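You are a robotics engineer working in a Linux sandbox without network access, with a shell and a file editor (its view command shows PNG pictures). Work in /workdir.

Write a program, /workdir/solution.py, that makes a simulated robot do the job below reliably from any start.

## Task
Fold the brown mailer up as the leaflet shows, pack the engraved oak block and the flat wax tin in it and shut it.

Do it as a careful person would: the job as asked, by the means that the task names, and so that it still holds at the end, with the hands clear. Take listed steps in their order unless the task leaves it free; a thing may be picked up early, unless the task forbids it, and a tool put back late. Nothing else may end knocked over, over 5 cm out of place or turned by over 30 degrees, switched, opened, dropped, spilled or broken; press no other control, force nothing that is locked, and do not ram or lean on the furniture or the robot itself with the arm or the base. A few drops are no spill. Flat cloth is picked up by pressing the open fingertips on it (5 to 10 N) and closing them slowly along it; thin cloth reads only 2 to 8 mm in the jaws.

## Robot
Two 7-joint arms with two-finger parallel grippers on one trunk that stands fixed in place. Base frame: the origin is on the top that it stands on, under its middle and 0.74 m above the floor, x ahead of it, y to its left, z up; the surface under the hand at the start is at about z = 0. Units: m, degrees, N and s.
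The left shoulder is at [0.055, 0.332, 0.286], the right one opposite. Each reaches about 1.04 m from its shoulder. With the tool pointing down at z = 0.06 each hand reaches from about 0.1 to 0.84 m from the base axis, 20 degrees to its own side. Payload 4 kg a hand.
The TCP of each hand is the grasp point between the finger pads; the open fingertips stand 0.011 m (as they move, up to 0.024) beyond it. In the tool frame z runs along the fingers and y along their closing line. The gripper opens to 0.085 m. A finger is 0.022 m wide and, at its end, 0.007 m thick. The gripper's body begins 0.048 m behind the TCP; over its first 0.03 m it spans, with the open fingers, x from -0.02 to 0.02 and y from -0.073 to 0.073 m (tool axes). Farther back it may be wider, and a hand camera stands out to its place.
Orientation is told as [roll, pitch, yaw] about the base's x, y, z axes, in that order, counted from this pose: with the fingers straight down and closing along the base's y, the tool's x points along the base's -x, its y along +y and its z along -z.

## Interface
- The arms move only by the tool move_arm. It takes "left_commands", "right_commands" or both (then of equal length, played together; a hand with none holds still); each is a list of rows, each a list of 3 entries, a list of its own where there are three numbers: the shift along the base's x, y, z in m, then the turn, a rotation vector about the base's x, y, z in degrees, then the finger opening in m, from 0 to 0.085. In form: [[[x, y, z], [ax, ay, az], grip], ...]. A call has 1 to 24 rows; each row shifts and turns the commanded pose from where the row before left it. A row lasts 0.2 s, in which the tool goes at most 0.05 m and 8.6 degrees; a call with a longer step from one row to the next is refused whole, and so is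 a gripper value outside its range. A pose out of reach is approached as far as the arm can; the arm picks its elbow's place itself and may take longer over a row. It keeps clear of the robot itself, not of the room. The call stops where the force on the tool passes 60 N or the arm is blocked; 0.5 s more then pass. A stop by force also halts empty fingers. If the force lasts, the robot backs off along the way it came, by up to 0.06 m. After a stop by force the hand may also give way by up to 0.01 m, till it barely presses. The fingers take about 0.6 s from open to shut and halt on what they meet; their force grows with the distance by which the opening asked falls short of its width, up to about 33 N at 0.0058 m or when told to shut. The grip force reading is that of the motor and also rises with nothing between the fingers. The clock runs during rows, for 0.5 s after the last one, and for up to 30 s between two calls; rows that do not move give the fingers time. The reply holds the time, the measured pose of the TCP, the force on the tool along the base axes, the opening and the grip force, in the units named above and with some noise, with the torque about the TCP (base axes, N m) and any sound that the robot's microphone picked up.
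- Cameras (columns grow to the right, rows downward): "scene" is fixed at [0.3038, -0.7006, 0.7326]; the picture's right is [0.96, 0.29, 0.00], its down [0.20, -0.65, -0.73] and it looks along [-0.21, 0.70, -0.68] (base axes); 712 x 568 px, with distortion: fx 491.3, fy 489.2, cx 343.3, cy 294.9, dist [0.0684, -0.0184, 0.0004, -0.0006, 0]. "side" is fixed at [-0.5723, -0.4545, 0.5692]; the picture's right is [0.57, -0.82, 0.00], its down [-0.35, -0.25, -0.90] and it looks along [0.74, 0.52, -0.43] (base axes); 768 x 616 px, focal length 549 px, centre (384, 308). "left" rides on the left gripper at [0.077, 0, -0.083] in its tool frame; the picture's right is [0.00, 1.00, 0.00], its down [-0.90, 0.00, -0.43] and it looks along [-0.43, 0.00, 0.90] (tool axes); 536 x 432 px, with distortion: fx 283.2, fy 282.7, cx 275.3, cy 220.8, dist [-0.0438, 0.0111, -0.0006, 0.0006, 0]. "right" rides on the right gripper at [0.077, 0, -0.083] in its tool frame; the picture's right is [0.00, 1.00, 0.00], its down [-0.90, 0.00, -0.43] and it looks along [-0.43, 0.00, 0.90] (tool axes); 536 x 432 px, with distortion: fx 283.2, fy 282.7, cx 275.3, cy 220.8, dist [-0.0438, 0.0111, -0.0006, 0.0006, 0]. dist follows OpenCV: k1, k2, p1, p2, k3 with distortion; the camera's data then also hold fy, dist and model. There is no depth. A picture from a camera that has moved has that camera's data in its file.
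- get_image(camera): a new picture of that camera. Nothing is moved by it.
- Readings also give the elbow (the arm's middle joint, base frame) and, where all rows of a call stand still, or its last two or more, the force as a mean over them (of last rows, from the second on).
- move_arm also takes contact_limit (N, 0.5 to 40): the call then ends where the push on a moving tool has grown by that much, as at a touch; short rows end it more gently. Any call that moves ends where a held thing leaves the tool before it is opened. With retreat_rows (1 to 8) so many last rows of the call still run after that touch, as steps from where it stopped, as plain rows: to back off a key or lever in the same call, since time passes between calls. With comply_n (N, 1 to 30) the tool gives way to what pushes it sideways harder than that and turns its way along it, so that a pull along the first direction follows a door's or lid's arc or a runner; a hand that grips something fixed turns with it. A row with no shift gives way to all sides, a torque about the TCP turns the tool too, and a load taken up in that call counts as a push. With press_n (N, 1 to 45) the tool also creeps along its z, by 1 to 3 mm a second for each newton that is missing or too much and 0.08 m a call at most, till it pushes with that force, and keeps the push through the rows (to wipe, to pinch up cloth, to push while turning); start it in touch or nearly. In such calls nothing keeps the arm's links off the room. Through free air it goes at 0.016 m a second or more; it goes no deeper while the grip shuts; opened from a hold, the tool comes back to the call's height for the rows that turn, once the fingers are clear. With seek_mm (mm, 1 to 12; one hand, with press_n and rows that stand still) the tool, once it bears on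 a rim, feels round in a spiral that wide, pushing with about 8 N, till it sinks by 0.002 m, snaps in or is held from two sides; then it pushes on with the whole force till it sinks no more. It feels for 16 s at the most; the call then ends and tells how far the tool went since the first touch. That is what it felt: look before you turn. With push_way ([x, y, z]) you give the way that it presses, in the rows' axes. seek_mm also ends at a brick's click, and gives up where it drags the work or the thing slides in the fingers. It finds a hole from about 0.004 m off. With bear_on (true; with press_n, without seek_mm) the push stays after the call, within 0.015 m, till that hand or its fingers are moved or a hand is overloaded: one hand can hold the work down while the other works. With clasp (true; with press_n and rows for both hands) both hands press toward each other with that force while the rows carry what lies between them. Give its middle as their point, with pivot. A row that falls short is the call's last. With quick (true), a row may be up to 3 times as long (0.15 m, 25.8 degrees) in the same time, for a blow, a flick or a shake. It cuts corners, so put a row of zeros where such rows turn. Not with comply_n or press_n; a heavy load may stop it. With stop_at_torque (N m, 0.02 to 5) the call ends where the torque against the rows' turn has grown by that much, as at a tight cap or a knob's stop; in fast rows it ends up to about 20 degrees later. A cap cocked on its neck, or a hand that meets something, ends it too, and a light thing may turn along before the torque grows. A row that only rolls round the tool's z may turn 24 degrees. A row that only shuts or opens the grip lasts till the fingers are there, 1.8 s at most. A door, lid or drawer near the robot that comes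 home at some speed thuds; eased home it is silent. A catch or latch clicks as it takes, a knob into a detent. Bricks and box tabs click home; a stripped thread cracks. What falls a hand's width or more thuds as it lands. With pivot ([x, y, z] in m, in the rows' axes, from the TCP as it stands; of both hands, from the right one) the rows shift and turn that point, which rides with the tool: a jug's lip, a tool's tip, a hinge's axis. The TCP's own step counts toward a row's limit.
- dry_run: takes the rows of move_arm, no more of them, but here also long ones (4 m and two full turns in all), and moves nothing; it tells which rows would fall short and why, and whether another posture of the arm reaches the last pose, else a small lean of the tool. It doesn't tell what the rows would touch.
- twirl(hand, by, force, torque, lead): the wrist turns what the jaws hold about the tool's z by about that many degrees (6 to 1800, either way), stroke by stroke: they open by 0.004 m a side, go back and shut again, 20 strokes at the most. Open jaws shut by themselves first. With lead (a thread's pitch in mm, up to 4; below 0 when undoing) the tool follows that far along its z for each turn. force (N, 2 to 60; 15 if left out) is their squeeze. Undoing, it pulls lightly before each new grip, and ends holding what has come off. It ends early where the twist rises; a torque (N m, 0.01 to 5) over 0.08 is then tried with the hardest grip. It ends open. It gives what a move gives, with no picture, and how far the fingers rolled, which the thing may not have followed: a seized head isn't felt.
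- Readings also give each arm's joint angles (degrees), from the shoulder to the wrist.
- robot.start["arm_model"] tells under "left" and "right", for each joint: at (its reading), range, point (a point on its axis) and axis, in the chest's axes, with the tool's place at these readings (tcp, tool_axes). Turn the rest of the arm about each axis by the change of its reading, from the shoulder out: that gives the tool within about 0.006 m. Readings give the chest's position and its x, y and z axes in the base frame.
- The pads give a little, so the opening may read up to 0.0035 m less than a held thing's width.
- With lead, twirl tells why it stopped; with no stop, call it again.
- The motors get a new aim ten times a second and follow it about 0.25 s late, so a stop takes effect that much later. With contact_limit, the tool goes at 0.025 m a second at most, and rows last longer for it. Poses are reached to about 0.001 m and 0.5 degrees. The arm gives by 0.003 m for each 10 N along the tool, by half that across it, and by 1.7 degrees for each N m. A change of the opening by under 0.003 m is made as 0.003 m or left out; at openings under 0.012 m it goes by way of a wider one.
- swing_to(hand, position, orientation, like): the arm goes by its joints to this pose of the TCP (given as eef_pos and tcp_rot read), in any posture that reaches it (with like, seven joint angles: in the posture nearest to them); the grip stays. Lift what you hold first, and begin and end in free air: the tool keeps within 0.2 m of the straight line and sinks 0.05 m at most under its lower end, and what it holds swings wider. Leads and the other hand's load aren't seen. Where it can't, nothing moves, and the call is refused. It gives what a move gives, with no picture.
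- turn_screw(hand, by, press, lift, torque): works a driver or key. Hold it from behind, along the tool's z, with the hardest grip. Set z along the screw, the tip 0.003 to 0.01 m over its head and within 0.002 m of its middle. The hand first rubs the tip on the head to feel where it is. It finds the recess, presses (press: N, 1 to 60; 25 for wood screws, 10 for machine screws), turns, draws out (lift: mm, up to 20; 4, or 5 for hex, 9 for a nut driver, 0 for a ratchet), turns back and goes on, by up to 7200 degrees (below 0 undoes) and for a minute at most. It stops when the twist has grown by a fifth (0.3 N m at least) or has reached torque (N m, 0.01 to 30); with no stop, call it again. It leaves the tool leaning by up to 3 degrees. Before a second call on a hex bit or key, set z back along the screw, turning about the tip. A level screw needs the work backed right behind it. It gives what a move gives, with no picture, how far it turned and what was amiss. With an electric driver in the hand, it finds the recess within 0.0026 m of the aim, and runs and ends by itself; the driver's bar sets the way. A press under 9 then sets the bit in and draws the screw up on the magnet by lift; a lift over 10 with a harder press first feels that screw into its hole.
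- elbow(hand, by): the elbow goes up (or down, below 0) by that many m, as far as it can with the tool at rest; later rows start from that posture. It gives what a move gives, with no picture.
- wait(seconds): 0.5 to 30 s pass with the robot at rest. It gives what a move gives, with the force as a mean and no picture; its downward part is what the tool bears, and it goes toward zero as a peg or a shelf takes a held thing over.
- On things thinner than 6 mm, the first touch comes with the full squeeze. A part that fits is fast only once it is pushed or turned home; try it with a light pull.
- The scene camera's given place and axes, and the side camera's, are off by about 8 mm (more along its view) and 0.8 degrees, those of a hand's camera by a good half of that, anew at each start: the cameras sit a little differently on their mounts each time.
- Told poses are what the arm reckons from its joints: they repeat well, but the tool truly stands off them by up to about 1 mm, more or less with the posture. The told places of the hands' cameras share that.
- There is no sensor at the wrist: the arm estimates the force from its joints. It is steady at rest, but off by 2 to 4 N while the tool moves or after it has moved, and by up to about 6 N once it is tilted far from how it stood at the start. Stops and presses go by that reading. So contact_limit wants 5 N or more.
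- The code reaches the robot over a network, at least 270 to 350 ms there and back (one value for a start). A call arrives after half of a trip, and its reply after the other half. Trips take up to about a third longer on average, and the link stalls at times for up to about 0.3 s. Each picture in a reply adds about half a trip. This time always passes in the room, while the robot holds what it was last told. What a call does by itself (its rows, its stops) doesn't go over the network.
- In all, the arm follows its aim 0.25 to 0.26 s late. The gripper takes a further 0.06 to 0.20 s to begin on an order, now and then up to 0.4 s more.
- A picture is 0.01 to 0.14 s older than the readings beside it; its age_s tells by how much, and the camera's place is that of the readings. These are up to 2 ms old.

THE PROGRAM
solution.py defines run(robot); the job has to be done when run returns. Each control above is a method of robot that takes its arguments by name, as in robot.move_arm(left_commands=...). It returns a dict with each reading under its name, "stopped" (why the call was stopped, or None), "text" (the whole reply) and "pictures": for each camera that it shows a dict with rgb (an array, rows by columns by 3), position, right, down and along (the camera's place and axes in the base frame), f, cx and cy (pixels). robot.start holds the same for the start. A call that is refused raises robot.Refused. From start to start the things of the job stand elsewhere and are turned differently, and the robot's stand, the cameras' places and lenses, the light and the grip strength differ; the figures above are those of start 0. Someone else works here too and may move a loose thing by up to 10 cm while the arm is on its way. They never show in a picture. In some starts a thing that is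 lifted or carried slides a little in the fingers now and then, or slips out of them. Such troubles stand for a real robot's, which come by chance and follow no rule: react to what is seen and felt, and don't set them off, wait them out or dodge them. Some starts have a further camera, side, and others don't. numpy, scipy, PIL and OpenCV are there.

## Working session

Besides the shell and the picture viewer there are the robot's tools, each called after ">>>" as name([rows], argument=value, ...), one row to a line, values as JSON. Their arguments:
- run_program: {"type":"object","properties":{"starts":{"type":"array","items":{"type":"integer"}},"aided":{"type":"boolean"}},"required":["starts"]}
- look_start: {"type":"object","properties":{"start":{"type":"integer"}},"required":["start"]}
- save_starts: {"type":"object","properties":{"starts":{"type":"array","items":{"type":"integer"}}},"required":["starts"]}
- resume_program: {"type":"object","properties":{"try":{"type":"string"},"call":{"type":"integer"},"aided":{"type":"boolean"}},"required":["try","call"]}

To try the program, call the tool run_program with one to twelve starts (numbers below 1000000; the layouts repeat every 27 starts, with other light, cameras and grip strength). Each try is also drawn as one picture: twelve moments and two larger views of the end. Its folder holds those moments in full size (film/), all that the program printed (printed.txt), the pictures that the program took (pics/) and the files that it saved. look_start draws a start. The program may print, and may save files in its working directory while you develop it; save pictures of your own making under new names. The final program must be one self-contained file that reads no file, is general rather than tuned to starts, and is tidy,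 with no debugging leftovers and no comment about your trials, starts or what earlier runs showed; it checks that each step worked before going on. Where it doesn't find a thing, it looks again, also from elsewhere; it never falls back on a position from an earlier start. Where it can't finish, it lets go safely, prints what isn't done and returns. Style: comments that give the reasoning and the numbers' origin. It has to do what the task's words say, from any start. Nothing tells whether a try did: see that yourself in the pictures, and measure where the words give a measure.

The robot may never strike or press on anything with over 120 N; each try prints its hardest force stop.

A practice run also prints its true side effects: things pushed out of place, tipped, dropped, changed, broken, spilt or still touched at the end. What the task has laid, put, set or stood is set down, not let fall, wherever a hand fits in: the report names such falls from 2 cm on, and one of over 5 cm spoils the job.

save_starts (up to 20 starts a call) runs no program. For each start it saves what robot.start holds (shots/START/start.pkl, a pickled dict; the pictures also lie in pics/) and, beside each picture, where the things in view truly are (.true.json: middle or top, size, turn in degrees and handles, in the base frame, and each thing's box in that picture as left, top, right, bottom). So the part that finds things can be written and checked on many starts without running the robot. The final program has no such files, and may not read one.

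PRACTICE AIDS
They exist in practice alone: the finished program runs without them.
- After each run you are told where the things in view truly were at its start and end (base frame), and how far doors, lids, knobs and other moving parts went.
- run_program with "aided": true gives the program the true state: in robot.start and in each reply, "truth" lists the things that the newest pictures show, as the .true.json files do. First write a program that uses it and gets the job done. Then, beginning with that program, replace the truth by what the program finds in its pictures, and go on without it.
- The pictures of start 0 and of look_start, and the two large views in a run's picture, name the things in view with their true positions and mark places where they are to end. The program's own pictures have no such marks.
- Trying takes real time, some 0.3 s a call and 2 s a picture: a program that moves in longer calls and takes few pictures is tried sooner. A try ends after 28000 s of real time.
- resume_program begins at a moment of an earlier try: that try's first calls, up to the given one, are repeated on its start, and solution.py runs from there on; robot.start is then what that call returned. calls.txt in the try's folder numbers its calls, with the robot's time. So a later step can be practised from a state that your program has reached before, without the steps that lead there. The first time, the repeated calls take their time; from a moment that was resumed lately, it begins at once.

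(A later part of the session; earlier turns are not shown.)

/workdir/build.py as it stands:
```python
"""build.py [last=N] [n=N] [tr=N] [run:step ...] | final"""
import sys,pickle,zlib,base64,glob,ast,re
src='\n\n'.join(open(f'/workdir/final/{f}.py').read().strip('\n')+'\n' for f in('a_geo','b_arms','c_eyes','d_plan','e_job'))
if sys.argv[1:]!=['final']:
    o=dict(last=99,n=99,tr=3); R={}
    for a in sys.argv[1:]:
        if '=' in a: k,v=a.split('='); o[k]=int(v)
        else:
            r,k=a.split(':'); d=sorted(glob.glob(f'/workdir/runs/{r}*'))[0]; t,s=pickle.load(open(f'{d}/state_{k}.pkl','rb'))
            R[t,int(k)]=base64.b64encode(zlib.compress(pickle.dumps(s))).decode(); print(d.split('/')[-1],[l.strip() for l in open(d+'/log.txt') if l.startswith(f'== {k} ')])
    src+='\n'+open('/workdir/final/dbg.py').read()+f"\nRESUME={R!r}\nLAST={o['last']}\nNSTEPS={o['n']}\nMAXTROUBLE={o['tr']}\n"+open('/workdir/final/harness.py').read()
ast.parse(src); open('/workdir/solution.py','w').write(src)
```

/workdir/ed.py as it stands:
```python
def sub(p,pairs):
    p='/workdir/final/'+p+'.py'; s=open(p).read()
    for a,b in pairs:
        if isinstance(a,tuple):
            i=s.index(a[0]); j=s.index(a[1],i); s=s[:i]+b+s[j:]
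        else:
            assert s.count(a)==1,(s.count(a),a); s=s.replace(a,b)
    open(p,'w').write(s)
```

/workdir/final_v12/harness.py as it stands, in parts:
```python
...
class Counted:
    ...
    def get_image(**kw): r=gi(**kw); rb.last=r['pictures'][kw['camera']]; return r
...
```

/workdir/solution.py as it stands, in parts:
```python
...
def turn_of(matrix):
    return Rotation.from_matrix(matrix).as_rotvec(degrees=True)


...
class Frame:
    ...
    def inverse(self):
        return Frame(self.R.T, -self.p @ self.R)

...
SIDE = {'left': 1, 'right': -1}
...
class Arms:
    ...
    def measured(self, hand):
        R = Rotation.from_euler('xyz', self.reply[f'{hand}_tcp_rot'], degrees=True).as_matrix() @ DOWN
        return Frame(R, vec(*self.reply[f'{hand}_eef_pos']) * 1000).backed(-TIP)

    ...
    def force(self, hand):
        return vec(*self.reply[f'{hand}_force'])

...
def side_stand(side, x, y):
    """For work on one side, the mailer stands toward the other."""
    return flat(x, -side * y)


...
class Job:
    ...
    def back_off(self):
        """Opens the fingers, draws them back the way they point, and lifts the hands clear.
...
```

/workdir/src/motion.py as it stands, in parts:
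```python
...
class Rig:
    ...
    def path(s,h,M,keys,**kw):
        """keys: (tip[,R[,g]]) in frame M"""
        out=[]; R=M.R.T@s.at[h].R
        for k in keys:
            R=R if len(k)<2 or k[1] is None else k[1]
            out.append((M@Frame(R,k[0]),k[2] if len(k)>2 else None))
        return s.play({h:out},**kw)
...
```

>>> resume_program(try="100_start296", call=234, aided=true)

```text
start 296: the program ran to its end; ended at 686 s after 6 calls; force stops 0; side effects: sample mailer front is still touched; picture: runs/102_start296/film.png
truly, at the start (base frame, m): brown mailer middle [0.191, 0.086, 0.002], turned -106.0 degrees; engraved oak block middle [0.192, 0.543, 0.01], turned 77.0 degrees; brown mailer inside top [0.195, 0.085, 0.003], turned -106.0 degrees; flat wax tin middle [0.205, -0.33, 0.01], turned -15.0 degrees; brown mailer lid middle [0.372, 0.034, 0.002], turned to -0.0 degrees (shut 90.0, open 0.0); brown mailer tuck flap middle [0.458, 0.009, 0.002], turned to 0.0 degrees (shut 90.0, open 0.0); brown mailer back wall middle [0.282, 0.06, 0.002], turned to 0.0 degrees (shut 90.0, open 0.0); brown mailer left lid wing middle [0.405, 0.146, 0.002], turned to 0.0 degrees (shut 90.0, open 0.0); brown mailer right lid wing middle [0.34, -0.079, 0.002], turned to 0.0 degrees (shut 90.0, open 0.0); brown mailer left back ear middle [0.316, 0.182, 0.002], turned to 0.0 degrees (shut 90.0, open 0.0); brown mailer right back ear middle [0.246, -0.063, 0.002], turned to 0.0 degrees (shut 90.0, open 0.0); brown mailer left outer wall middle [0.229, 0.218, 0.002], turned to 0.0 degrees (shut 90.0, open 0.0); brown mailer right outer wall middle [0.153, -0.046, 0.002], turned to 0.0 degrees (shut 90.0, open 0.0); brown mailer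 left wall top middle [0.239, 0.253, 0.002], turned to 0.0 degrees (shut 90.0, open 0.0); brown mailer right wall top middle [0.143, -0.081, 0.002], turned to 0.0 degrees (shut 90.0, open 0.0); brown mailer left inner wall middle [0.249, 0.288, 0.002], turned to 0.0 degrees (shut 90.0, open 0.0)
truly, at the end (base frame, m): brown mailer middle [0.231, 0.066, 0.002], turned -90.0 degrees; engraved oak block middle [0.192, 0.543, 0.01], turned 77.0 degrees; brown mailer inside top [0.235, 0.066, 0.003], turned -90.0 degrees; flat wax tin middle [0.272, -0.467, 0.01], turned -105.0 degrees; brown mailer front wall middle [0.169, 0.066, 0.035], turned to 90.1 degrees (shut 90.0, open 0.0); brown mailer left front ear middle [0.197, 0.169, 0.034], turned to 82.7 degrees (shut 90.0, open 0.0); brown mailer right wall top middle [0.231, -0.034, 0.069], turned to 84.4 degrees (shut 90.0, open 0.0); brown mailer right lid wing middle [0.335, -0.051, 0.113], turned to -0.0 degrees (shut 90.0, open 0.0); brown mailer right inner wall middle [0.231, -0.031, 0.036], turned to 94.9 degrees (shut 90.0, open 0.0); brown mailer right outer wall middle [0.231, -0.038, 0.035], turned to 89.6 degrees (shut 90.0, open 0.0); brown mailer left back ear middle [0.266, 0.17, 0.035], turned to 81.9 degrees (shut 90.0, open 0.0); brown mailer left outer wall middle [0.231, 0.203, 0.002], turned to 0.5 degrees (shut 90.0, open 0.0); brown mailer back wall middle [0.294, 0.066, 0.035], turned to 87.9 degrees (shut 90.0, open 0.0); brown mailer lid middle [0.335, 0.066, 0.113], turned to -40.2 degrees (shut 90.0, open 0.0); brown mailer left wall top middle [0.231, 0.24, 0.002], turned to 0.1 degrees (shut 90.0, open 0.0); brown mailer left inner wall middle [0.231, 0.276, 0.003], turned to 0.0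 degrees (shut 90.0, open 0.0)
truly, parts that move: brown mailer lid turns from 90 (shut) to 0 (open) degrees: -0 at the start, -40.2 to -0 on the way, -40.2 at the end; brown mailer tuck flap turns from 90 (shut) to 0 (open) degrees: 0 at the start, 0 to 0 on the way, 0 at the end; brown mailer back wall turns from 90 (shut) to 0 (open) degrees: 0 at the start, 0 to 87.9 on the way, 87.9 at the end; brown mailer left lid wing turns from 90 (shut) to 0 (open) degrees: 0 at the start, 0 to 0 on the way, 0 at the end; brown mailer right lid wing turns from 90 (shut) to 0 (open) degrees: 0 at the start, 0 to 0 on the way, -0 at the end; brown mailer left back ear turns from 90 (shut) to 0 (open) degrees: 0 at the start, 0 to 81.9 on the way, 81.9 at the end; brown mailer right back ear turns from 90 (shut) to 0 (open) degrees: 0 at the start, 0 to 90 on the way, 89.5 at the end; brown mailer left outer wall turns from 90 (shut) to 0 (open) degrees: 0 at the start, 0 to 0.6 on the way, 0.5 at the end
zero None [0.2425, -0.0322, 0.037] [0.3, 26.6, -177.6] [112.1, 42.9, 43.0, 136.1, -25.3, 3.9, -51.8] [2.5, -1.8, 1.1] []
down None [0.248, -0.0329, 0.0326] [-0.2, 25.9, -177.8] [108.4, 42.4, 40.2, 136.3, -25.0, 1.9, -50.9] [-7.0, -2.6, 33.9] []
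wait None [0.2484, -0.033, 0.0313] [-0.1, 25.7, -177.8] [107.9, 42.5, 39.8, 136.2, -24.9, 1.9, -50.8] [-5.5, -1.1, 27.3] ['heard: click, click']
up None [0.2505, -0.0341, 0.0497] [0.0, 26.4, -177.5] [111.6, 40.5, 44.9, 136.3, -23.9, 5.1, -50.2] [0.6, -0.9, 1.4] []
zero None [0.2506, -0.0343, 0.0494] [0.1, 26.4, -177.5] [111.7, 40.6, 45.0, 136.2, -23.9, 5.1, -50.2] [0.6, -1.0, 1.5] []
up None [0.2442, -0.0343, 0.139] [1.3, 44.3, -176.5] [145.5, 50.4, 76.4, 136.2, -16.7, 18.0, -62.6] [1.5, 0.9, 0.4] []
```

```bash
cd /workdir && cp solution_100.py solution.py
```

```text
(no output)
```

```bash
cd /workdir && cat > /tmp/p41.py <<'E'
import sys; sys.path.insert(0,'/workdir')
from ed import sub
sub('b_arms',[('''            stopped = self.reply['stopped'] or ('out of reach' if 'out of reach' in self.reply['text'] else '')
''','''            stopped = self.reply['stopped'] or ''
'''),('''            if not stopped:
                continue
''','''            if not stopped and 'out of reach' in self.reply['text'] and any(map(self.astray, rows)):
                stopped = 'a pose is out of reach'
            if not stopped:
                continue
'''),('''    def balls(self, hand):
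''','''    def astray(self, hand):
        """Whether a hand is too far off its pose to go on. The arm gives by 0.3 mm a newton, and
        with its wrist nearly straight it may fall short by a few degrees that do no harm."""
        off = self.at[hand].inverse() @ self.measured(hand)
        return (np.linalg.norm(off.p) > 5 + 0.3 * np.linalg.norm(self.force(hand))
                or np.linalg.norm(turn_of(off.R)) > 8)

    def balls(self, hand):
''')])
sub('e_job',[('''        One hand may be in the other's way, so each has two goes."""
        arms, self.holder = self.arms, None
        for hand in SIDE:
''','''        The holder lets go last, since sprung card may cling to the other hand. One hand may be in
        the other's way up, so each has two goes at that."""
        arms, holder, self.holder = self.arms, self.holder, None
        for hand in sorted(SIDE, key=lambda hand: hand == holder):
''')])
E
python3 /tmp/p41.py && python3 build.py final && cat > /tmp/bo.py <<'E'

def run(robot):
    job=Job(robot); job.box=side_stand(-1,232,66); job.holder=HOLDER; job.arms.opening={'left':0,'right':9}
    c=job.arms.call
    def call(k,**a):
        c(k,**a); r=job.arms.reply; print(k,[x for x in a if 'comm' in x] or a.get('hand'),r['stopped'],r['left_force'],r['right_force'],r['left_grip_width'],r['right_grip_width'],[ (t['centre']) for t in r.get('truth',[]) if t.get('name')=='brown mailer'])
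    job.arms.call=call
    job.back_off()
    robot.get_image(camera='right')
E
(cat solution.py; cat /tmp/bo.py; echo "HOLDER='left'") > /tmp/s.py && cp /tmp/s.py solution.py
```

```text
(no output)
```

>>> resume_program(try="100_start296", call=234)

```text
start 296: the program ran to its end; ended at 707 s after 11 calls; force stops 0; side effects: none; picture: runs/103_start296/film.png
truly, at the start (base frame, m): brown mailer middle [0.191, 0.086, 0.002], turned -106.0 degrees; engraved oak block middle [0.192, 0.543, 0.01], turned 77.0 degrees; brown mailer inside top [0.195, 0.085, 0.003], turned -106.0 degrees; flat wax tin middle [0.205, -0.33, 0.01], turned -15.0 degrees; brown mailer lid middle [0.372, 0.034, 0.002], turned to -0.0 degrees (shut 90.0, open 0.0); brown mailer tuck flap middle [0.458, 0.009, 0.002], turned to 0.0 degrees (shut 90.0, open 0.0); brown mailer back wall middle [0.282, 0.06, 0.002], turned to 0.0 degrees (shut 90.0, open 0.0); brown mailer left lid wing middle [0.405, 0.146, 0.002], turned to 0.0 degrees (shut 90.0, open 0.0); brown mailer right lid wing middle [0.34, -0.079, 0.002], turned to 0.0 degrees (shut 90.0, open 0.0); brown mailer left back ear middle [0.316, 0.182, 0.002], turned to 0.0 degrees (shut 90.0, open 0.0); brown mailer right back ear middle [0.246, -0.063, 0.002], turned to 0.0 degrees (shut 90.0, open 0.0); brown mailer left outer wall middle [0.229, 0.218, 0.002], turned to 0.0 degrees (shut 90.0, open 0.0); brown mailer right outer wall middle [0.153, -0.046, 0.002], turned to 0.0 degrees (shut 90.0, open 0.0); brown mailer left wall top middle [0.239, 0.253, 0.002], turned to 0.0 degrees (shut 90.0, open 0.0); brown mailer right wall top middle [0.143, -0.081, 0.002], turned to 0.0 degrees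 (shut 90.0, open 0.0); brown mailer left inner wall middle [0.249, 0.288, 0.002], turned to 0.0 degrees (shut 90.0, open 0.0)
truly, at the end (base frame, m): brown mailer middle [0.232, 0.066, 0.002], turned -90.0 degrees; engraved oak block middle [0.192, 0.543, 0.01], turned 77.0 degrees; brown mailer inside top [0.236, 0.066, 0.003], turned -90.0 degrees; flat wax tin middle [0.272, -0.467, 0.01], turned -105.0 degrees; brown mailer left lid wing middle [0.347, 0.182, 0.109], turned to 0.6 degrees (shut 90.0, open 0.0); mailer leaflet middle [0.442, -0.327, 0.133], turned -96.0 degrees; brown mailer tuck flap middle [0.413, 0.065, 0.169], turned to -0.5 degrees (shut 90.0, open 0.0); brown mailer right lid wing middle [0.347, -0.052, 0.109], turned to -0.0 degrees (shut 90.0, open 0.0); brown mailer lid middle [0.347, 0.065, 0.108], turned to -40.0 degrees (shut 90.0, open 0.0); brown mailer left back ear middle [0.271, 0.169, 0.037], turned to 81.9 degrees (shut 90.0, open 0.0); brown mailer right wall top middle [0.232, -0.08, 0.057], turned to 34.7 degrees (shut 90.0, open 0.0); brown mailer right inner wall middle [0.232, -0.051, 0.074], turned to 70.0 degrees (shut 90.0, open 0.0); brown mailer left inner wall middle [0.233, 0.276, 0.002], turned to 0.0 degrees (shut 90.0, open 0.0); brown mailer left front ear middle [0.189, 0.169, 0.04], turned to 82.7 degrees (shut 90.0, open 0.0); brown mailer left wall top middle [0.233, 0.239, 0.002], turned to 0.1 degrees (shut 90.0, open 0.0); brown mailer left outer wall middle [0.233, 0.203, 0.002], turned to 0.3 degrees (shut 90.0, open 0.0)
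truly, parts that move: brown mailer lid turns from 90 (shut) to 0 (open) degrees: -0 at the start, -40.2 to -0 on the way, -40 at the end; brown mailer tuck flap turns from 90 (shut) to 0 (open) degrees: 0 at the start, -0.5 to 0 on the way, -0.5 at the end; brown mailer back wall turns from 90 (shut) to 0 (open) degrees: 0 at the start, 0 to 82.5 on the way, 82.5 at the end; brown mailer left lid wing turns from 90 (shut) to 0 (open) degrees: 0 at the start, 0 to 0.6 on the way, 0.6 at the end; brown mailer right lid wing turns from 90 (shut) to 0 (open) degrees: 0 at the start, 0 to 0 on the way, -0 at the end; brown mailer left back ear turns from 90 (shut) to 0 (open) degrees: 0 at the start, 0 to 81.9 on the way, 81.9 at the end; brown mailer right back ear turns from 90 (shut) to 0 (open) degrees: 0 at the start, 0 to 90 on the way, 82.8 at the end; brown mailer left outer wall turns from 90 (shut) to 0 (open) degrees: 0 at the start, 0 to 0.6 on the way, 0.3 at the end
move_arm ['right_commands'] None [-0.5, -0.4, 1.8] [-0.7, 2.0, 2.3] 0.0027 0.0357 []
move_arm ['right_commands'] None [-0.1, 1.2, 1.2] [1.3, 0.7, 1.7] 0.0027 0.0357 []
move_arm ['left_commands'] None [-1.2, 0.7, 0.3] [1.2, 0.9, 1.6] 0.0349 0.0357 []
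move_arm ['left_commands'] None [-1.2, -0.4, 0.0] [1.2, 0.8, 1.6] 0.0349 0.0357 []
swing_to left None [-0.7, -0.5, -1.1] [1.2, 0.9, 1.6] 0.0349 0.0357 []
move_arm ['left_commands'] None [-0.9, -0.3, -1.2] [1.2, 0.9, 1.6] 0.0853 0.0357 []
swing_to left None [-0.4, -0.9, 2.6] [1.3, 0.9, 1.6] 0.0853 0.0357 []
swing_to right None [-0.5, -0.8, 2.5] [0.5, 1.4, 1.9] 0.0853 0.0357 []
move_arm ['right_commands'] None [-0.5, -0.7, 2.7] [0.3, 1.3, 1.8] 0.0853 0.0848 []
swing_to right None [-0.5, -0.9, 2.6] [1.1, -0.1, 2.9] 0.0853 0.0848 []
```

```bash
cd /workdir && python3 build.py final && awk 'length>120{print FILENAME": "FNR": "length}' solution.py; tail -5 solution.py; cp solution.py solution_104.py; cp -r final final_v13; sed -n '/def play/,/def move/p' solution.py
```

```text
    for index, (what, step) in enumerate(steps):
        if not job.attempt(what, step):
            print('Not done: ' + '; '.join(what for what, _ in steps[index:]) + '.')
            return
    print('The mailer is folded, packed and shut.')
    def play(self, plan, step=35, **options):
        """Takes the hands through their keys, each a pose or (pose, opening), `step` mm a row.

        Returns False if a touch that was asked for (contact_limit) ended the move."""
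        rows = self.rows_through(plan, step)
        done, total = 0, len(next(iter(rows.values())))
        while done < total:
            commands = {}
            for hand, way in rows.items():
                tcps = [self.at[hand].backed(TIP)] + [tip.backed(TIP) for tip, _ in way[done:done + 24]]
                commands[f'{hand}_commands'] = [
                    [list((b.p - a.p) / 1000), list(turn_of(b.R @ a.R.T)), float(np.clip(opening, 0, 85)) / 1000]
                    for a, b, (_, opening) in zip(tcps, tcps[1:], way[done:])]
            self.call('move_arm', **commands, **options)
            stopped = self.reply['stopped'] or ''
            row = re.search(r'row (\d+)', stopped)
            done = min(total, done + (int(row[1]) if row else 24))
            for hand, way in rows.items():
                self.at[hand], self.opening[hand] = way[done - 1]
            if not stopped and 'out of reach' in self.reply['text'] and any(map(self.astray, rows)):
                stopped = 'a pose is out of reach'
            if not stopped:
                continue
            # A stop ends the push of both hands, also of one that was holding still.
            self.at = {hand: self.measured(hand) for hand in SIDE}
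            if 'left the tool' in stopped:
                # A flap that springs off the fingers is reported like this too, so the move goes
                # on. Whoever carries something checks the fingers' width.
                rest = {hand: way[min(done, total - 1):] for hand, way in rows.items()}
                return self.play(rest, step, **options)
            if 'contact_limit' in options:
                return False
            raise Trouble(stopped)
        return True

    def move(self, hand, *keys, **options):
```

>>> run_program(starts=[566,540,541,543,544,547,548,549,552,553,554,557])

```text
start 566: the program ran to its end; ended at 1330 s after 482 calls; force stops 0; side effects: none; picture: runs/104_start566/film.png
truly, at the start (base frame, m): brown mailer middle [0.191, 0.086, 0.002], turned -106.0 degrees; engraved oak block middle [0.192, 0.543, 0.01], turned 77.0 degrees; brown mailer inside top [0.195, 0.085, 0.003], turned -106.0 degrees; flat wax tin middle [0.205, -0.33, 0.01], turned -15.0 degrees; brown mailer lid middle [0.372, 0.034, 0.002], turned to -0.0 degrees (shut 90.0, open 0.0); brown mailer back wall middle [0.282, 0.06, 0.002], turned to 0.0 degrees (shut 90.0, open 0.0); brown mailer tuck flap middle [0.458, 0.009, 0.002], turned to 0.0 degrees (shut 90.0, open 0.0); brown mailer left lid wing middle [0.405, 0.146, 0.002], turned to 0.0 degrees (shut 90.0, open 0.0); brown mailer right lid wing middle [0.34, -0.079, 0.002], turned to 0.0 degrees (shut 90.0, open 0.0); brown mailer left back ear middle [0.316, 0.183, 0.002], turned to 0.0 degrees (shut 90.0, open 0.0); brown mailer right back ear middle [0.246, -0.062, 0.002], turned to 0.0 degrees (shut 90.0, open 0.0); brown mailer left outer wall middle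 [0.229, 0.218, 0.002], turned to 0.0 degrees (shut 90.0, open 0.0); brown mailer right outer wall middle [0.153, -0.046, 0.002], turned to 0.0 degrees (shut 90.0, open 0.0); brown mailer left wall top middle [0.239, 0.253, 0.002], turned to 0.0 degrees (shut 90.0, open 0.0); brown mailer right wall top middle [0.143, -0.081, 0.002], turned to 0.0 degrees (shut 90.0, open 0.0); brown mailer left inner wall middle [0.249, 0.288, 0.002], turned to 0.0 degrees (shut 90.0, open 0.0)
truly, at the end (base frame, m): brown mailer middle [0.21, 0.02, 0.002], turned -90.0 degrees; engraved oak block middle [0.217, -0.01, 0.013], turned -179.0 degrees; brown mailer inside top [0.214, 0.02, 0.003], turned -90.0 degrees; flat wax tin middle [0.205, 0.056, 0.013], turned -149.0 degrees; mailer leaflet middle [0.442, -0.326, 0.133], turned -96.0 degrees; brown mailer left wall top middle [0.209, 0.12, 0.069], turned to 89.1 degrees (shut 90.0, open 0.0); brown mailer right wall top middle [0.21, -0.08, 0.069], turned to 87.6 degrees (shut 90.0, open 0.0); brown mailer left back ear middle [0.243, 0.12, 0.033], turned to 89.6 degrees (shut 90.0, open 0.0); brown mailer left lid wing middle [0.21, 0.112, 0.043], turned to 89.1 degrees (shut 90.0, open 0.0); brown mailer left outer wall middle [0.209, 0.123, 0.035], turned to 89.6 degrees (shut 90.0, open 0.0); brown mailer left inner wall middle [0.209, 0.116, 0.036], turned to 90.3 degrees (shut 90.0, open 0.0); brown mailer right back ear middle [0.244, -0.08, 0.033], turned to 89.6 degrees (shut 90.0, open 0.0); brown mailer left front ear middle [0.175, 0.12, 0.034], turned to 89.5 degrees (shut 90.0, open 0.0); brown mailer right lid wing middle [0.21, -0.073, 0.043], turned to 89.1 degrees (shut 90.0, open 0.0); brown mailer right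 outer wall middle [0.21, -0.084, 0.035], turned to 89.6 degrees (shut 90.0, open 0.0); brown mailer right inner wall middle [0.21, -0.077, 0.036], turned to 91.8 degrees (shut 90.0, open 0.0)
truly, parts that move: brown mailer lid turns from 90 (shut) to 0 (open) degrees: -0 at the start, -88.3 to 105.1 on the way, 89.9 at the end; brown mailer back wall turns from 90 (shut) to 0 (open) degrees: 0 at the start, -0.7 to 161.8 on the way, 91 at the end; brown mailer tuck flap turns from 90 (shut) to 0 (open) degrees: 0 at the start, 0 to 111 on the way, 89.8 at the end; brown mailer left lid wing turns from 90 (shut) to 0 (open) degrees: 0 at the start, -1.8 to 104.2 on the way, 89.1 at the end; brown mailer right lid wing turns from 90 (shut) to 0 (open) degrees: 0 at the start, 0 to 105.9 on the way, 89.1 at the end; brown mailer left back ear turns from 90 (shut) to 0 (open) degrees: 0 at the start, -77 to 146.5 on the way, 89.6 at the end; brown mailer right back ear turns from 90 (shut) to 0 (open) degrees: 0 at the start, -77 to 142.4 on the way, 89.6 at the end; brown mailer left outer wall turns from 90 (shut) to 0 (open) degrees: 0 at the start, 0 to 90.4 on the way, 89.6 at the end
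Trying to raise the back wall: the lid did not come up.
The mailer is folded, packed and shut.

start 540: the program ran to its end; ended at 1336 s after 481 calls; force stops 0; side effects: none; picture: runs/104_start540/film.png
truly, at the start (base frame, m): brown mailer middle [0.201, 0.155, 0.002], turned -99.0 degrees; engraved oak block middle [0.17, 0.595, 0.01], turned 96.0 degrees; brown mailer inside top [0.205, 0.154, 0.003], turned -99.0 degrees; flat wax tin middle [0.037, -0.109, 0.01], turned -10.0 degrees; brown mailer right lid wing middle [0.37, 0.01, 0.002], turned to 0.0 degrees (shut 90.0, open 0.0); brown mailer lid middle [0.388, 0.126, 0.002], turned to -0.0 degrees (shut 90.0, open 0.0); brown mailer right back ear middle [0.274, 0.014, 0.002], turned to 0.0 degrees (shut 90.0, open 0.0); brown mailer tuck flap middle [0.476, 0.112, 0.002], turned to -0.0 degrees (shut 90.0, open 0.0); brown mailer back wall middle [0.295, 0.14, 0.002], turned to -0.0 degrees (shut 90.0, open 0.0); brown mailer right outer wall middle [0.18, 0.019, 0.002], turned to 0.0 degrees (shut 90.0, open 0.0); mailer leaflet middle [0.431, -0.262, 0.133], turned -95.0 degrees; brown mailer right wall top middle [0.175, -0.017, 0.002], turned to 0.0 degrees (shut 90.0, open 0.0); brown mailer left lid wing middle [0.406, 0.241, 0.002], turned to 0.0 degrees (shut 90.0, open 0.0); brown mailer right inner wall middle [0.169, -0.053, 0.002], turned to 0.0 degrees (shut 90.0, open 0.0); brown mailer left back ear middle [0.314, 0.266, 0.002], turned to 0.0 degrees (shut 90.0, open 0.0); brown mailer right front ear middle [0.089, 0.043, 0.002], turned to -0.0 degrees (shut 90.0, open 0.0)
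truly, at the end (base frame, m): brown mailer middle [0.207, 0.018, 0.002], turned -89.0 degrees; engraved oak block middle [0.215, -0.01, 0.013], turned -179.0 degrees; brown mailer inside top [0.211, 0.018, 0.003], turned -89.0 degrees; flat wax tin middle [0.199, 0.057, 0.013], turned 125.0 degrees; mailer leaflet middle [0.431, -0.262, 0.133], turned -95.0 degrees; brown mailer left wall top middle [0.204, 0.118, 0.069], turned to 89.9 degrees (shut 90.0, open 0.0); brown mailer right wall top middle [0.209, -0.082, 0.069], turned to 85.8 degrees (shut 90.0, open 0.0); brown mailer left back ear middle [0.237, 0.119, 0.033], turned to 89.6 degrees (shut 90.0, open 0.0); brown mailer left lid wing middle [0.204, 0.11, 0.043], turned to 89.1 degrees (shut 90.0, open 0.0); brown mailer left outer wall middle [0.204, 0.121, 0.035], turned to 89.6 degrees (shut 90.0, open 0.0); brown mailer left inner wall middle [0.204, 0.114, 0.036], turned to 89.5 degrees (shut 90.0, open 0.0); brown mailer right back ear middle [0.243, -0.082, 0.033], turned to 89.6 degrees (shut 90.0, open 0.0); brown mailer right lid wing middle [0.209, -0.075, 0.043], turned to 89.1 degrees (shut 90.0, open 0.0); brown mailer right outer wall middle [0.209, -0.086, 0.035], turned to 89.6 degrees (shut 90.0, open 0.0); brown mailer left front ear middle [0.17, 0.117, 0.034], turned to 89.5 degrees (shut 90.0, open 0.0); brown mailer right inner wall middle [0.209, -0.079, 0.036], turned to 93.5 degrees (shut 90.0, open 0.0)
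truly, parts that move: brown mailer right lid wing turns from 90 (shut) to 0 (open) degrees: 0 at the start, -0.1 to 104.6 on the way, 89.1 at the end; brown mailer lid turns from 90 (shut) to 0 (open) degrees: -0 at the start, -88.1 to 104.7 on the way, 89.5 at the end; brown mailer right back ear turns from 90 (shut) to 0 (open) degrees: 0 at the start, -77.2 to 145.1 on the way, 89.6 at the end; brown mailer tuck flap turns from 90 (shut) to 0 (open) degrees: -0 at the start, -0 to 113.7 on the way, 90.2 at the end; brown mailer back wall turns from 90 (shut) to 0 (open) degrees: -0 at the start, -0.9 to 162 on the way, 91 at the end; brown mailer right outer wall turns from 90 (shut) to 0 (open) degrees: 0 at the start, -1 to 90.4 on the way, 89.6 at the end; brown mailer right wall top turns from 90 (shut) to 0 (open) degrees: 0 at the start, 0 to 92.1 on the way, 85.8 at the end; brown mailer left lid wing turns from 90 (shut) to 0 (open) degrees: 0 at the start, -0.9 to 105 on the way, 89.1 at the end
Trying to raise the back wall: the lid did not come up.
The mailer is folded, packed and shut.

start 541: the program ran to its end; ended at 1402 s after 497 calls; force stops 0; side effects: none; picture: runs/104_start541/film.png
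truly, at the start (base frame, m): brown mailer middle [0.137, 0.046, 0.002], turned -87.0 degrees; engraved oak block middle [0.353, 0.367, 0.01], turned -67.0 degrees; brown mailer inside top [0.141, 0.046, 0.003], turned -87.0 degrees; flat wax tin middle [0.255, -0.182, 0.01], turned -105.0 degrees; brown mailer right lid wing middle [0.331, -0.062, 0.002], turned to 0.0 degrees (shut 90.0, open 0.0); brown mailer lid middle [0.325, 0.054, 0.002], turned to -0.0 degrees (shut 90.0, open 0.0); brown mailer tuck flap middle [0.415, 0.059, 0.002], turned to -0.0 degrees (shut 90.0, open 0.0); brown mailer right back ear middle [0.236, -0.077, 0.002], turned to 0.0 degrees (shut 90.0, open 0.0); brown mailer left lid wing middle [0.32, 0.171, 0.002], turned to 0.0 degrees (shut 90.0, open 0.0); brown mailer back wall middle [0.232, 0.05, 0.002], turned to -0.0 degrees (shut 90.0, open 0.0); mailer leaflet middle [0.437, -0.311, 0.133], turned -93.0 degrees; brown mailer left back ear middle [0.224, 0.177, 0.002], turned to 0.0 degrees (shut 90.0, open 0.0); brown mailer right outer wall middle [0.143, -0.091, 0.002], turned to 0.0 degrees (shut 90.0, open 0.0); brown mailer right wall top middle [0.145, -0.128, 0.002], turned to 0.0 degrees (shut 90.0, open 0.0); brown mailer right inner wall middle [0.146, -0.164, 0.002], turned to 0.0 degrees (shut 90.0, open 0.0); brown mailer left inner wall middle [0.127, 0.256, 0.002], turned to 0.0 degrees (shut 90.0, open 0.0)
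truly, at the end (base frame, m): brown mailer middle [0.21, 0.021, 0.002], turned -90.0 degrees; engraved oak block middle [0.218, -0.008, 0.013], turned 0.0 degrees; brown mailer inside top [0.214, 0.021, 0.003], turned -90.0 degrees; mailer leaflet middle [0.437, -0.311, 0.133], turned -93.0 degrees; brown mailer left wall top middle [0.21, 0.121, 0.069], turned to 89.4 degrees (shut 90.0, open 0.0); brown mailer right wall top middle [0.211, -0.08, 0.069], turned to 87.7 degrees (shut 90.0, open 0.0); brown mailer left lid wing middle [0.209, 0.113, 0.043], turned to 89.1 degrees (shut 90.0, open 0.0); brown mailer left outer wall middle [0.21, 0.124, 0.035], turned to 89.6 degrees (shut 90.0, open 0.0); brown mailer left inner wall middle [0.21, 0.117, 0.036], turned to 90.0 degrees (shut 90.0, open 0.0); brown mailer right back ear middle [0.245, -0.079, 0.033], turned to 89.6 degrees (shut 90.0, open 0.0); brown mailer right lid wing middle [0.211, -0.072, 0.043], turned to 89.1 degrees (shut 90.0, open 0.0); brown mailer right outer wall middle [0.211, -0.083, 0.035], turned to 89.6 degrees (shut 90.0, open 0.0); brown mailer right inner wall middle [0.211, -0.076, 0.036], turned to 91.7 degrees (shut 90.0, open 0.0); brown mailer lid middle [0.211, 0.021, 0.068], turned to 89.2 degrees (shut 90.0, open 0.0); brown mailer right front ear middle [0.177, -0.08, 0.034], turned to 89.5 degrees (shut 90.0, open 0.0); brown mailer back wall middle [0.271, 0.021, 0.035], turned to 91.1 degrees (shut 90.0, open 0.0)
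truly, parts that move: brown mailer right lid wing turns from 90 (shut) to 0 (open) degrees: 0 at the start, -0.2 to 105.9 on the way, 89.1 at the end; brown mailer lid turns from 90 (shut) to 0 (open) degrees: -0 at the start, -86.8 to 104.4 on the way, 89.2 at the end; brown mailer tuck flap turns from 90 (shut) to 0 (open) degrees: -0 at the start, -0 to 110.4 on the way, 90.5 at the end; brown mailer right back ear turns from 90 (shut) to 0 (open) degrees: 0 at the start, -77.5 to 143.6 on the way, 89.6 at the end; brown mailer left lid wing turns from 90 (shut) to 0 (open) degrees: 0 at the start, -1.7 to 103.7 on the way, 89.1 at the end; brown mailer back wall turns from 90 (shut) to 0 (open) degrees: -0 at the start, -0.5 to 161.9 on the way, 91.1 at the end; brown mailer left back ear turns from 90 (shut) to 0 (open) degrees: 0 at the start, -77.5 to 145.7 on the way, 89.6 at the end; brown mailer right outer wall turns from 90 (shut) to 0 (open) degrees: 0 at the start, -1.3 to 90.4 on the way, 89.6 at the end
Trying to move the block and the tin out of the way: the block is not in the fingers.
The mailer is folded, packed and shut.

start 543: the program ran to its end; ended at 1364 s after 489 calls; force stops 0; side effects: none; picture: runs/104_start543/film.png
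truly, at the start (base frame, m): brown mailer middle [0.196, -0.142, 0.002], turned 109.0 degrees; engraved oak block middle [0.207, -0.478, 0.01], turned -158.0 degrees; brown mailer inside top [0.192, -0.143, 0.003], turned 109.0 degrees; flat wax tin middle [0.05, 0.234, 0.01], turned -102.0 degrees; brown mailer front wall middle [0.286, -0.111, 0.002], turned to 0.0 degrees (shut 90.0, open 0.0); brown mailer right front ear middle [0.244, 0.009, 0.002], turned to -0.0 degrees (shut 90.0, open 0.0); brown mailer left front ear middle [0.326, -0.233, 0.002], turned to -0.0 degrees (shut 90.0, open 0.0); brown mailer right outer wall middle [0.152, -0.012, 0.002], turned to 0.0 degrees (shut 90.0, open 0.0); brown mailer right wall top middle [0.14, 0.023, 0.002], turned to 0.0 degrees (shut 90.0, open 0.0); brown mailer left outer wall middle [0.24, -0.272, 0.002], turned to 0.0 degrees (shut 90.0, open 0.0); brown mailer right inner wall middle [0.129, 0.057, 0.002], turned to 0.0 degrees (shut 90.0, open 0.0); brown mailer left wall top middle [0.252, -0.307, 0.002], turned to 0.0 degrees (shut 90.0, open 0.0); brown mailer back wall middle [0.106, -0.172, 0.002], turned to -0.0 degrees (shut 90.0, open 0.0); brown mailer left inner wall middle [0.263, -0.341, 0.002], turned to 0.0 degrees (shut 90.0, open 0.0); brown mailer right back ear middle [0.066, -0.051, 0.002], turned to 0.0 degrees (shut 90.0, open 0.0); brown mailer left back ear middle [0.148, -0.293, 0.002], turned to 0.0 degrees (shut 90.0, open 0.0)
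truly, at the end (base frame, m): brown mailer middle [0.211, 0.019, 0.002], turned -90.0 degrees; engraved oak block middle [0.218, -0.006, 0.013], turned 0.0 degrees; brown mailer inside top [0.215, 0.019, 0.003], turned -90.0 degrees; flat wax tin middle [0.203, 0.06, 0.013], turned 66.0 degrees; brown mailer left wall top middle [0.211, 0.119, 0.068], turned to 91.1 degrees (shut 90.0, open 0.0); brown mailer right wall top middle [0.211, -0.081, 0.069], turned to 86.7 degrees (shut 90.0, open 0.0); brown mailer left back ear middle [0.244, 0.119, 0.033], turned to 89.6 degrees (shut 90.0, open 0.0); brown mailer left lid wing middle [0.211, 0.111, 0.043], turned to 89.1 degrees (shut 90.0, open 0.0); brown mailer left outer wall middle [0.211, 0.123, 0.035], turned to 89.6 degrees (shut 90.0, open 0.0); brown mailer left inner wall middle [0.211, 0.115, 0.035], turned to 88.3 degrees (shut 90.0, open 0.0); brown mailer right back ear middle [0.244, -0.081, 0.033], turned to 89.6 degrees (shut 90.0, open 0.0); brown mailer left front ear middle [0.176, 0.119, 0.034], turned to 89.5 degrees (shut 90.0, open 0.0); brown mailer right lid wing middle [0.21, -0.073, 0.043], turned to 89.1 degrees (shut 90.0, open 0.0); brown mailer right outer wall middle [0.211, -0.084, 0.035], turned to 89.6 degrees (shut 90.0, open 0.0); brown mailer right inner wall middle [0.211, -0.077, 0.036], turned to 92.7 degrees (shut 90.0, open 0.0); brown mailer lid middle [0.211, 0.019, 0.068], turned to 89.3 degrees (shut 90.0, open 0.0)
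truly, parts that move: brown mailer front wall turns from 90 (shut) to 0 (open) degrees: 0 at the start, 0 to 127.2 on the way, 89.3 at the end; brown mailer right front ear turns from 90 (shut) to 0 (open) degrees: -0 at the start, -0 to 145 on the way, 89.5 at the end; brown mailer left front ear turns from 90 (shut) to 0 (open) degrees: -0 at the start, -0 to 142.6 on the way, 89.5 at the end; brown mailer right outer wall turns from 90 (shut) to 0 (open) degrees: 0 at the start, -1.1 to 90.4 on the way, 89.6 at the end; brown mailer right wall top turns from 90 (shut) to 0 (open) degrees: 0 at the start, 0 to 89.4 on the way, 86.7 at the end; brown mailer left outer wall turns from 90 (shut) to 0 (open) degrees: 0 at the start, 0 to 90.4 on the way, 89.6 at the end; brown mailer right inner wall turns from 90 (shut) to 0 (open) degrees: 0 at the start, 0 to 110.1 on the way, 92.7 at the end; brown mailer left wall top turns from 90 (shut) to 0 (open) degrees: 0 at the start, 0 to 98.2 on the way, 91.1 at the end
Trying to move the block and the tin out of the way: the tin is not in the fingers.
The mailer is folded, packed and shut.

start 544: the program ran to its end; ended at 1283 s after 471 calls; force stops 0; side effects: none; picture: runs/104_start544/film.png
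truly, at the start (base frame, m): brown mailer middle [0.21, 0.18, 0.002], turned 66.0 degrees; engraved oak block middle [0.07, -0.149, 0.01], turned -175.0 degrees; brown mailer inside top [0.207, 0.182, 0.003], turned 66.0 degrees; flat wax tin middle [0.14, 0.617, 0.01], turned 138.0 degrees; mailer leaflet middle [-0.107, 0.618, 0.133], turned 82.0 degrees; brown mailer left front ear middle [0.245, 0.026, 0.002], turned to -0.0 degrees (shut 90.0, open 0.0); brown mailer front wall middle [0.297, 0.142, 0.002], turned to 0.0 degrees (shut 90.0, open 0.0); brown mailer left outer wall middle [0.156, 0.054, 0.002], turned to 0.0 degrees (shut 90.0, open 0.0); brown mailer right front ear middle [0.347, 0.26, 0.002], turned to -0.0 degrees (shut 90.0, open 0.0); brown mailer left wall top middle [0.141, 0.021, 0.002], turned to 0.0 degrees (shut 90.0, open 0.0); brown mailer left inner wall middle [0.126, -0.013, 0.002], turned to 0.0 degrees (shut 90.0, open 0.0); dark oak plank middle [0.287, 1.035, 0.01], turned 174.0 degrees; brown mailer right outer wall middle [0.265, 0.306, 0.002], turned to 0.0 degrees (shut 90.0, open 0.0); brown mailer left back ear middle [0.074, 0.101, 0.002], turned to 0.0 degrees (shut 90.0, open 0.0); brown mailer back wall middle [0.123, 0.218, 0.002], turned to -0.0 degrees (shut 90.0, open 0.0); brown mailer right wall top middle [0.28, 0.339, 0.002], turned to 0.0 degrees (shut 90.0, open 0.0)
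truly, at the end (base frame, m): brown mailer middle [0.209, 0.019, 0.002], turned -91.0 degrees; engraved oak block middle [0.217, -0.005, 0.013], turned -1.0 degrees; brown mailer inside top [0.213, 0.019, 0.003], turned -91.0 degrees; flat wax tin middle [0.205, 0.062, 0.013], turned 2.0 degrees; brown mailer left wall top middle [0.211, 0.119, 0.069], turned to 88.8 degrees (shut 90.0, open 0.0); brown mailer right wall top middle [0.208, -0.081, 0.069], turned to 82.9 degrees (shut 90.0, open 0.0); brown mailer left back ear middle [0.244, 0.119, 0.033], turned to 89.6 degrees (shut 90.0, open 0.0); brown mailer left lid wing middle [0.211, 0.111, 0.043], turned to 89.1 degrees (shut 90.0, open 0.0); brown mailer left outer wall middle [0.211, 0.122, 0.035], turned to 89.6 degrees (shut 90.0, open 0.0); brown mailer left inner wall middle [0.211, 0.115, 0.036], turned to 90.6 degrees (shut 90.0, open 0.0); brown mailer right back ear middle [0.241, -0.082, 0.033], turned to 89.6 degrees (shut 90.0, open 0.0); brown mailer left front ear middle [0.176, 0.12, 0.034], turned to 89.5 degrees (shut 90.0, open 0.0); brown mailer right lid wing middle [0.208, -0.073, 0.043], turned to 89.1 degrees (shut 90.0, open 0.0); brown mailer right outer wall middle [0.208, -0.085, 0.035], turned to 89.6 degrees (shut 90.0, open 0.0); brown mailer right inner wall middle [0.208, -0.077, 0.036], turned to 96.5 degrees (shut 90.0, open 0.0); brown mailer lid middle [0.21, 0.019, 0.068], turned to 89.6 degrees (shut 90.0, open 0.0)
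truly, parts that move: brown mailer left front ear turns from 90 (shut) to 0 (open) degrees: -0 at the start, -0 to 141.5 on the way, 89.5 at the end; brown mailer front wall turns from 90 (shut) to 0 (open) degrees: 0 at the start, 0 to 127.1 on the way, 89.3 at the end; brown mailer left outer wall turns from 90 (shut) to 0 (open) degrees: 0 at the start, 0 to 90.4 on the way, 89.6 at the end; brown mailer right front ear turns from 90 (shut) to 0 (open) degrees: -0 at the start, -0 to 147.4 on the way, 89.5 at the end; brown mailer left wall top turns from 90 (shut) to 0 (open) degrees: 0 at the start, 0 to 98.2 on the way, 88.8 at the end; brown mailer left inner wall turns from 90 (shut) to 0 (open) degrees: 0 at the start, 0 to 107.7 on the way, 90.6 at the end; brown mailer right outer wall turns from 90 (shut) to 0 (open) degrees: 0 at the start, -1 to 90.4 on the way, 89.6 at the end; brown mailer left back ear turns from 90 (shut) to 0 (open) degrees: 0 at the start, -77.5 to 141.4 on the way, 89.6 at the end
The mailer is folded, packed and shut.

start 547: the program ran to its end; ended at 1309 s after 474 calls; force stops 0; side effects: none; picture: runs/104_start547/film.png
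truly, at the start (base frame, m): brown mailer middle [0.126, -0.115, 0.002], turned -87.0 degrees; engraved oak block middle [0.062, 0.181, 0.01], turned 60.0 degrees; brown mailer inside top [0.13, -0.115, 0.003], turned -87.0 degrees; flat wax tin middle [0.195, -0.444, 0.01], turned -146.0 degrees; brown mailer left lid wing middle [0.309, 0.012, 0.002], turned to 0.0 degrees (shut 90.0, open 0.0); brown mailer tuck flap middle [0.404, -0.101, 0.002], turned to -0.0 degrees (shut 90.0, open 0.0); brown mailer lid middle [0.315, -0.105, 0.002], turned to -0.0 degrees (shut 90.0, open 0.0); dark oak plank middle [-0.036, -0.985, 0.01], turned -6.0 degrees; brown mailer left back ear middle [0.213, 0.017, 0.002], turned to 0.0 degrees (shut 90.0, open 0.0); brown mailer back wall middle [0.221, -0.11, 0.002], turned to -0.0 degrees (shut 90.0, open 0.0); brown mailer right lid wing middle [0.321, -0.222, 0.002], turned to 0.0 degrees (shut 90.0, open 0.0); brown mailer right back ear middle [0.227, -0.238, 0.002], turned to 0.0 degrees (shut 90.0, open 0.0); brown mailer left outer wall middle [0.119, 0.022, 0.002], turned to 0.0 degrees (shut 90.0, open 0.0); pale oak plank middle [-0.045, -1.071, 0.01], turned -6.0 degrees; brown mailer left wall top middle [0.117, 0.058, 0.002], turned to 0.0 degrees (shut 90.0, open 0.0); brown mailer left inner wall middle [0.115, 0.095, 0.002], turned to 0.0 degrees (shut 90.0, open 0.0)
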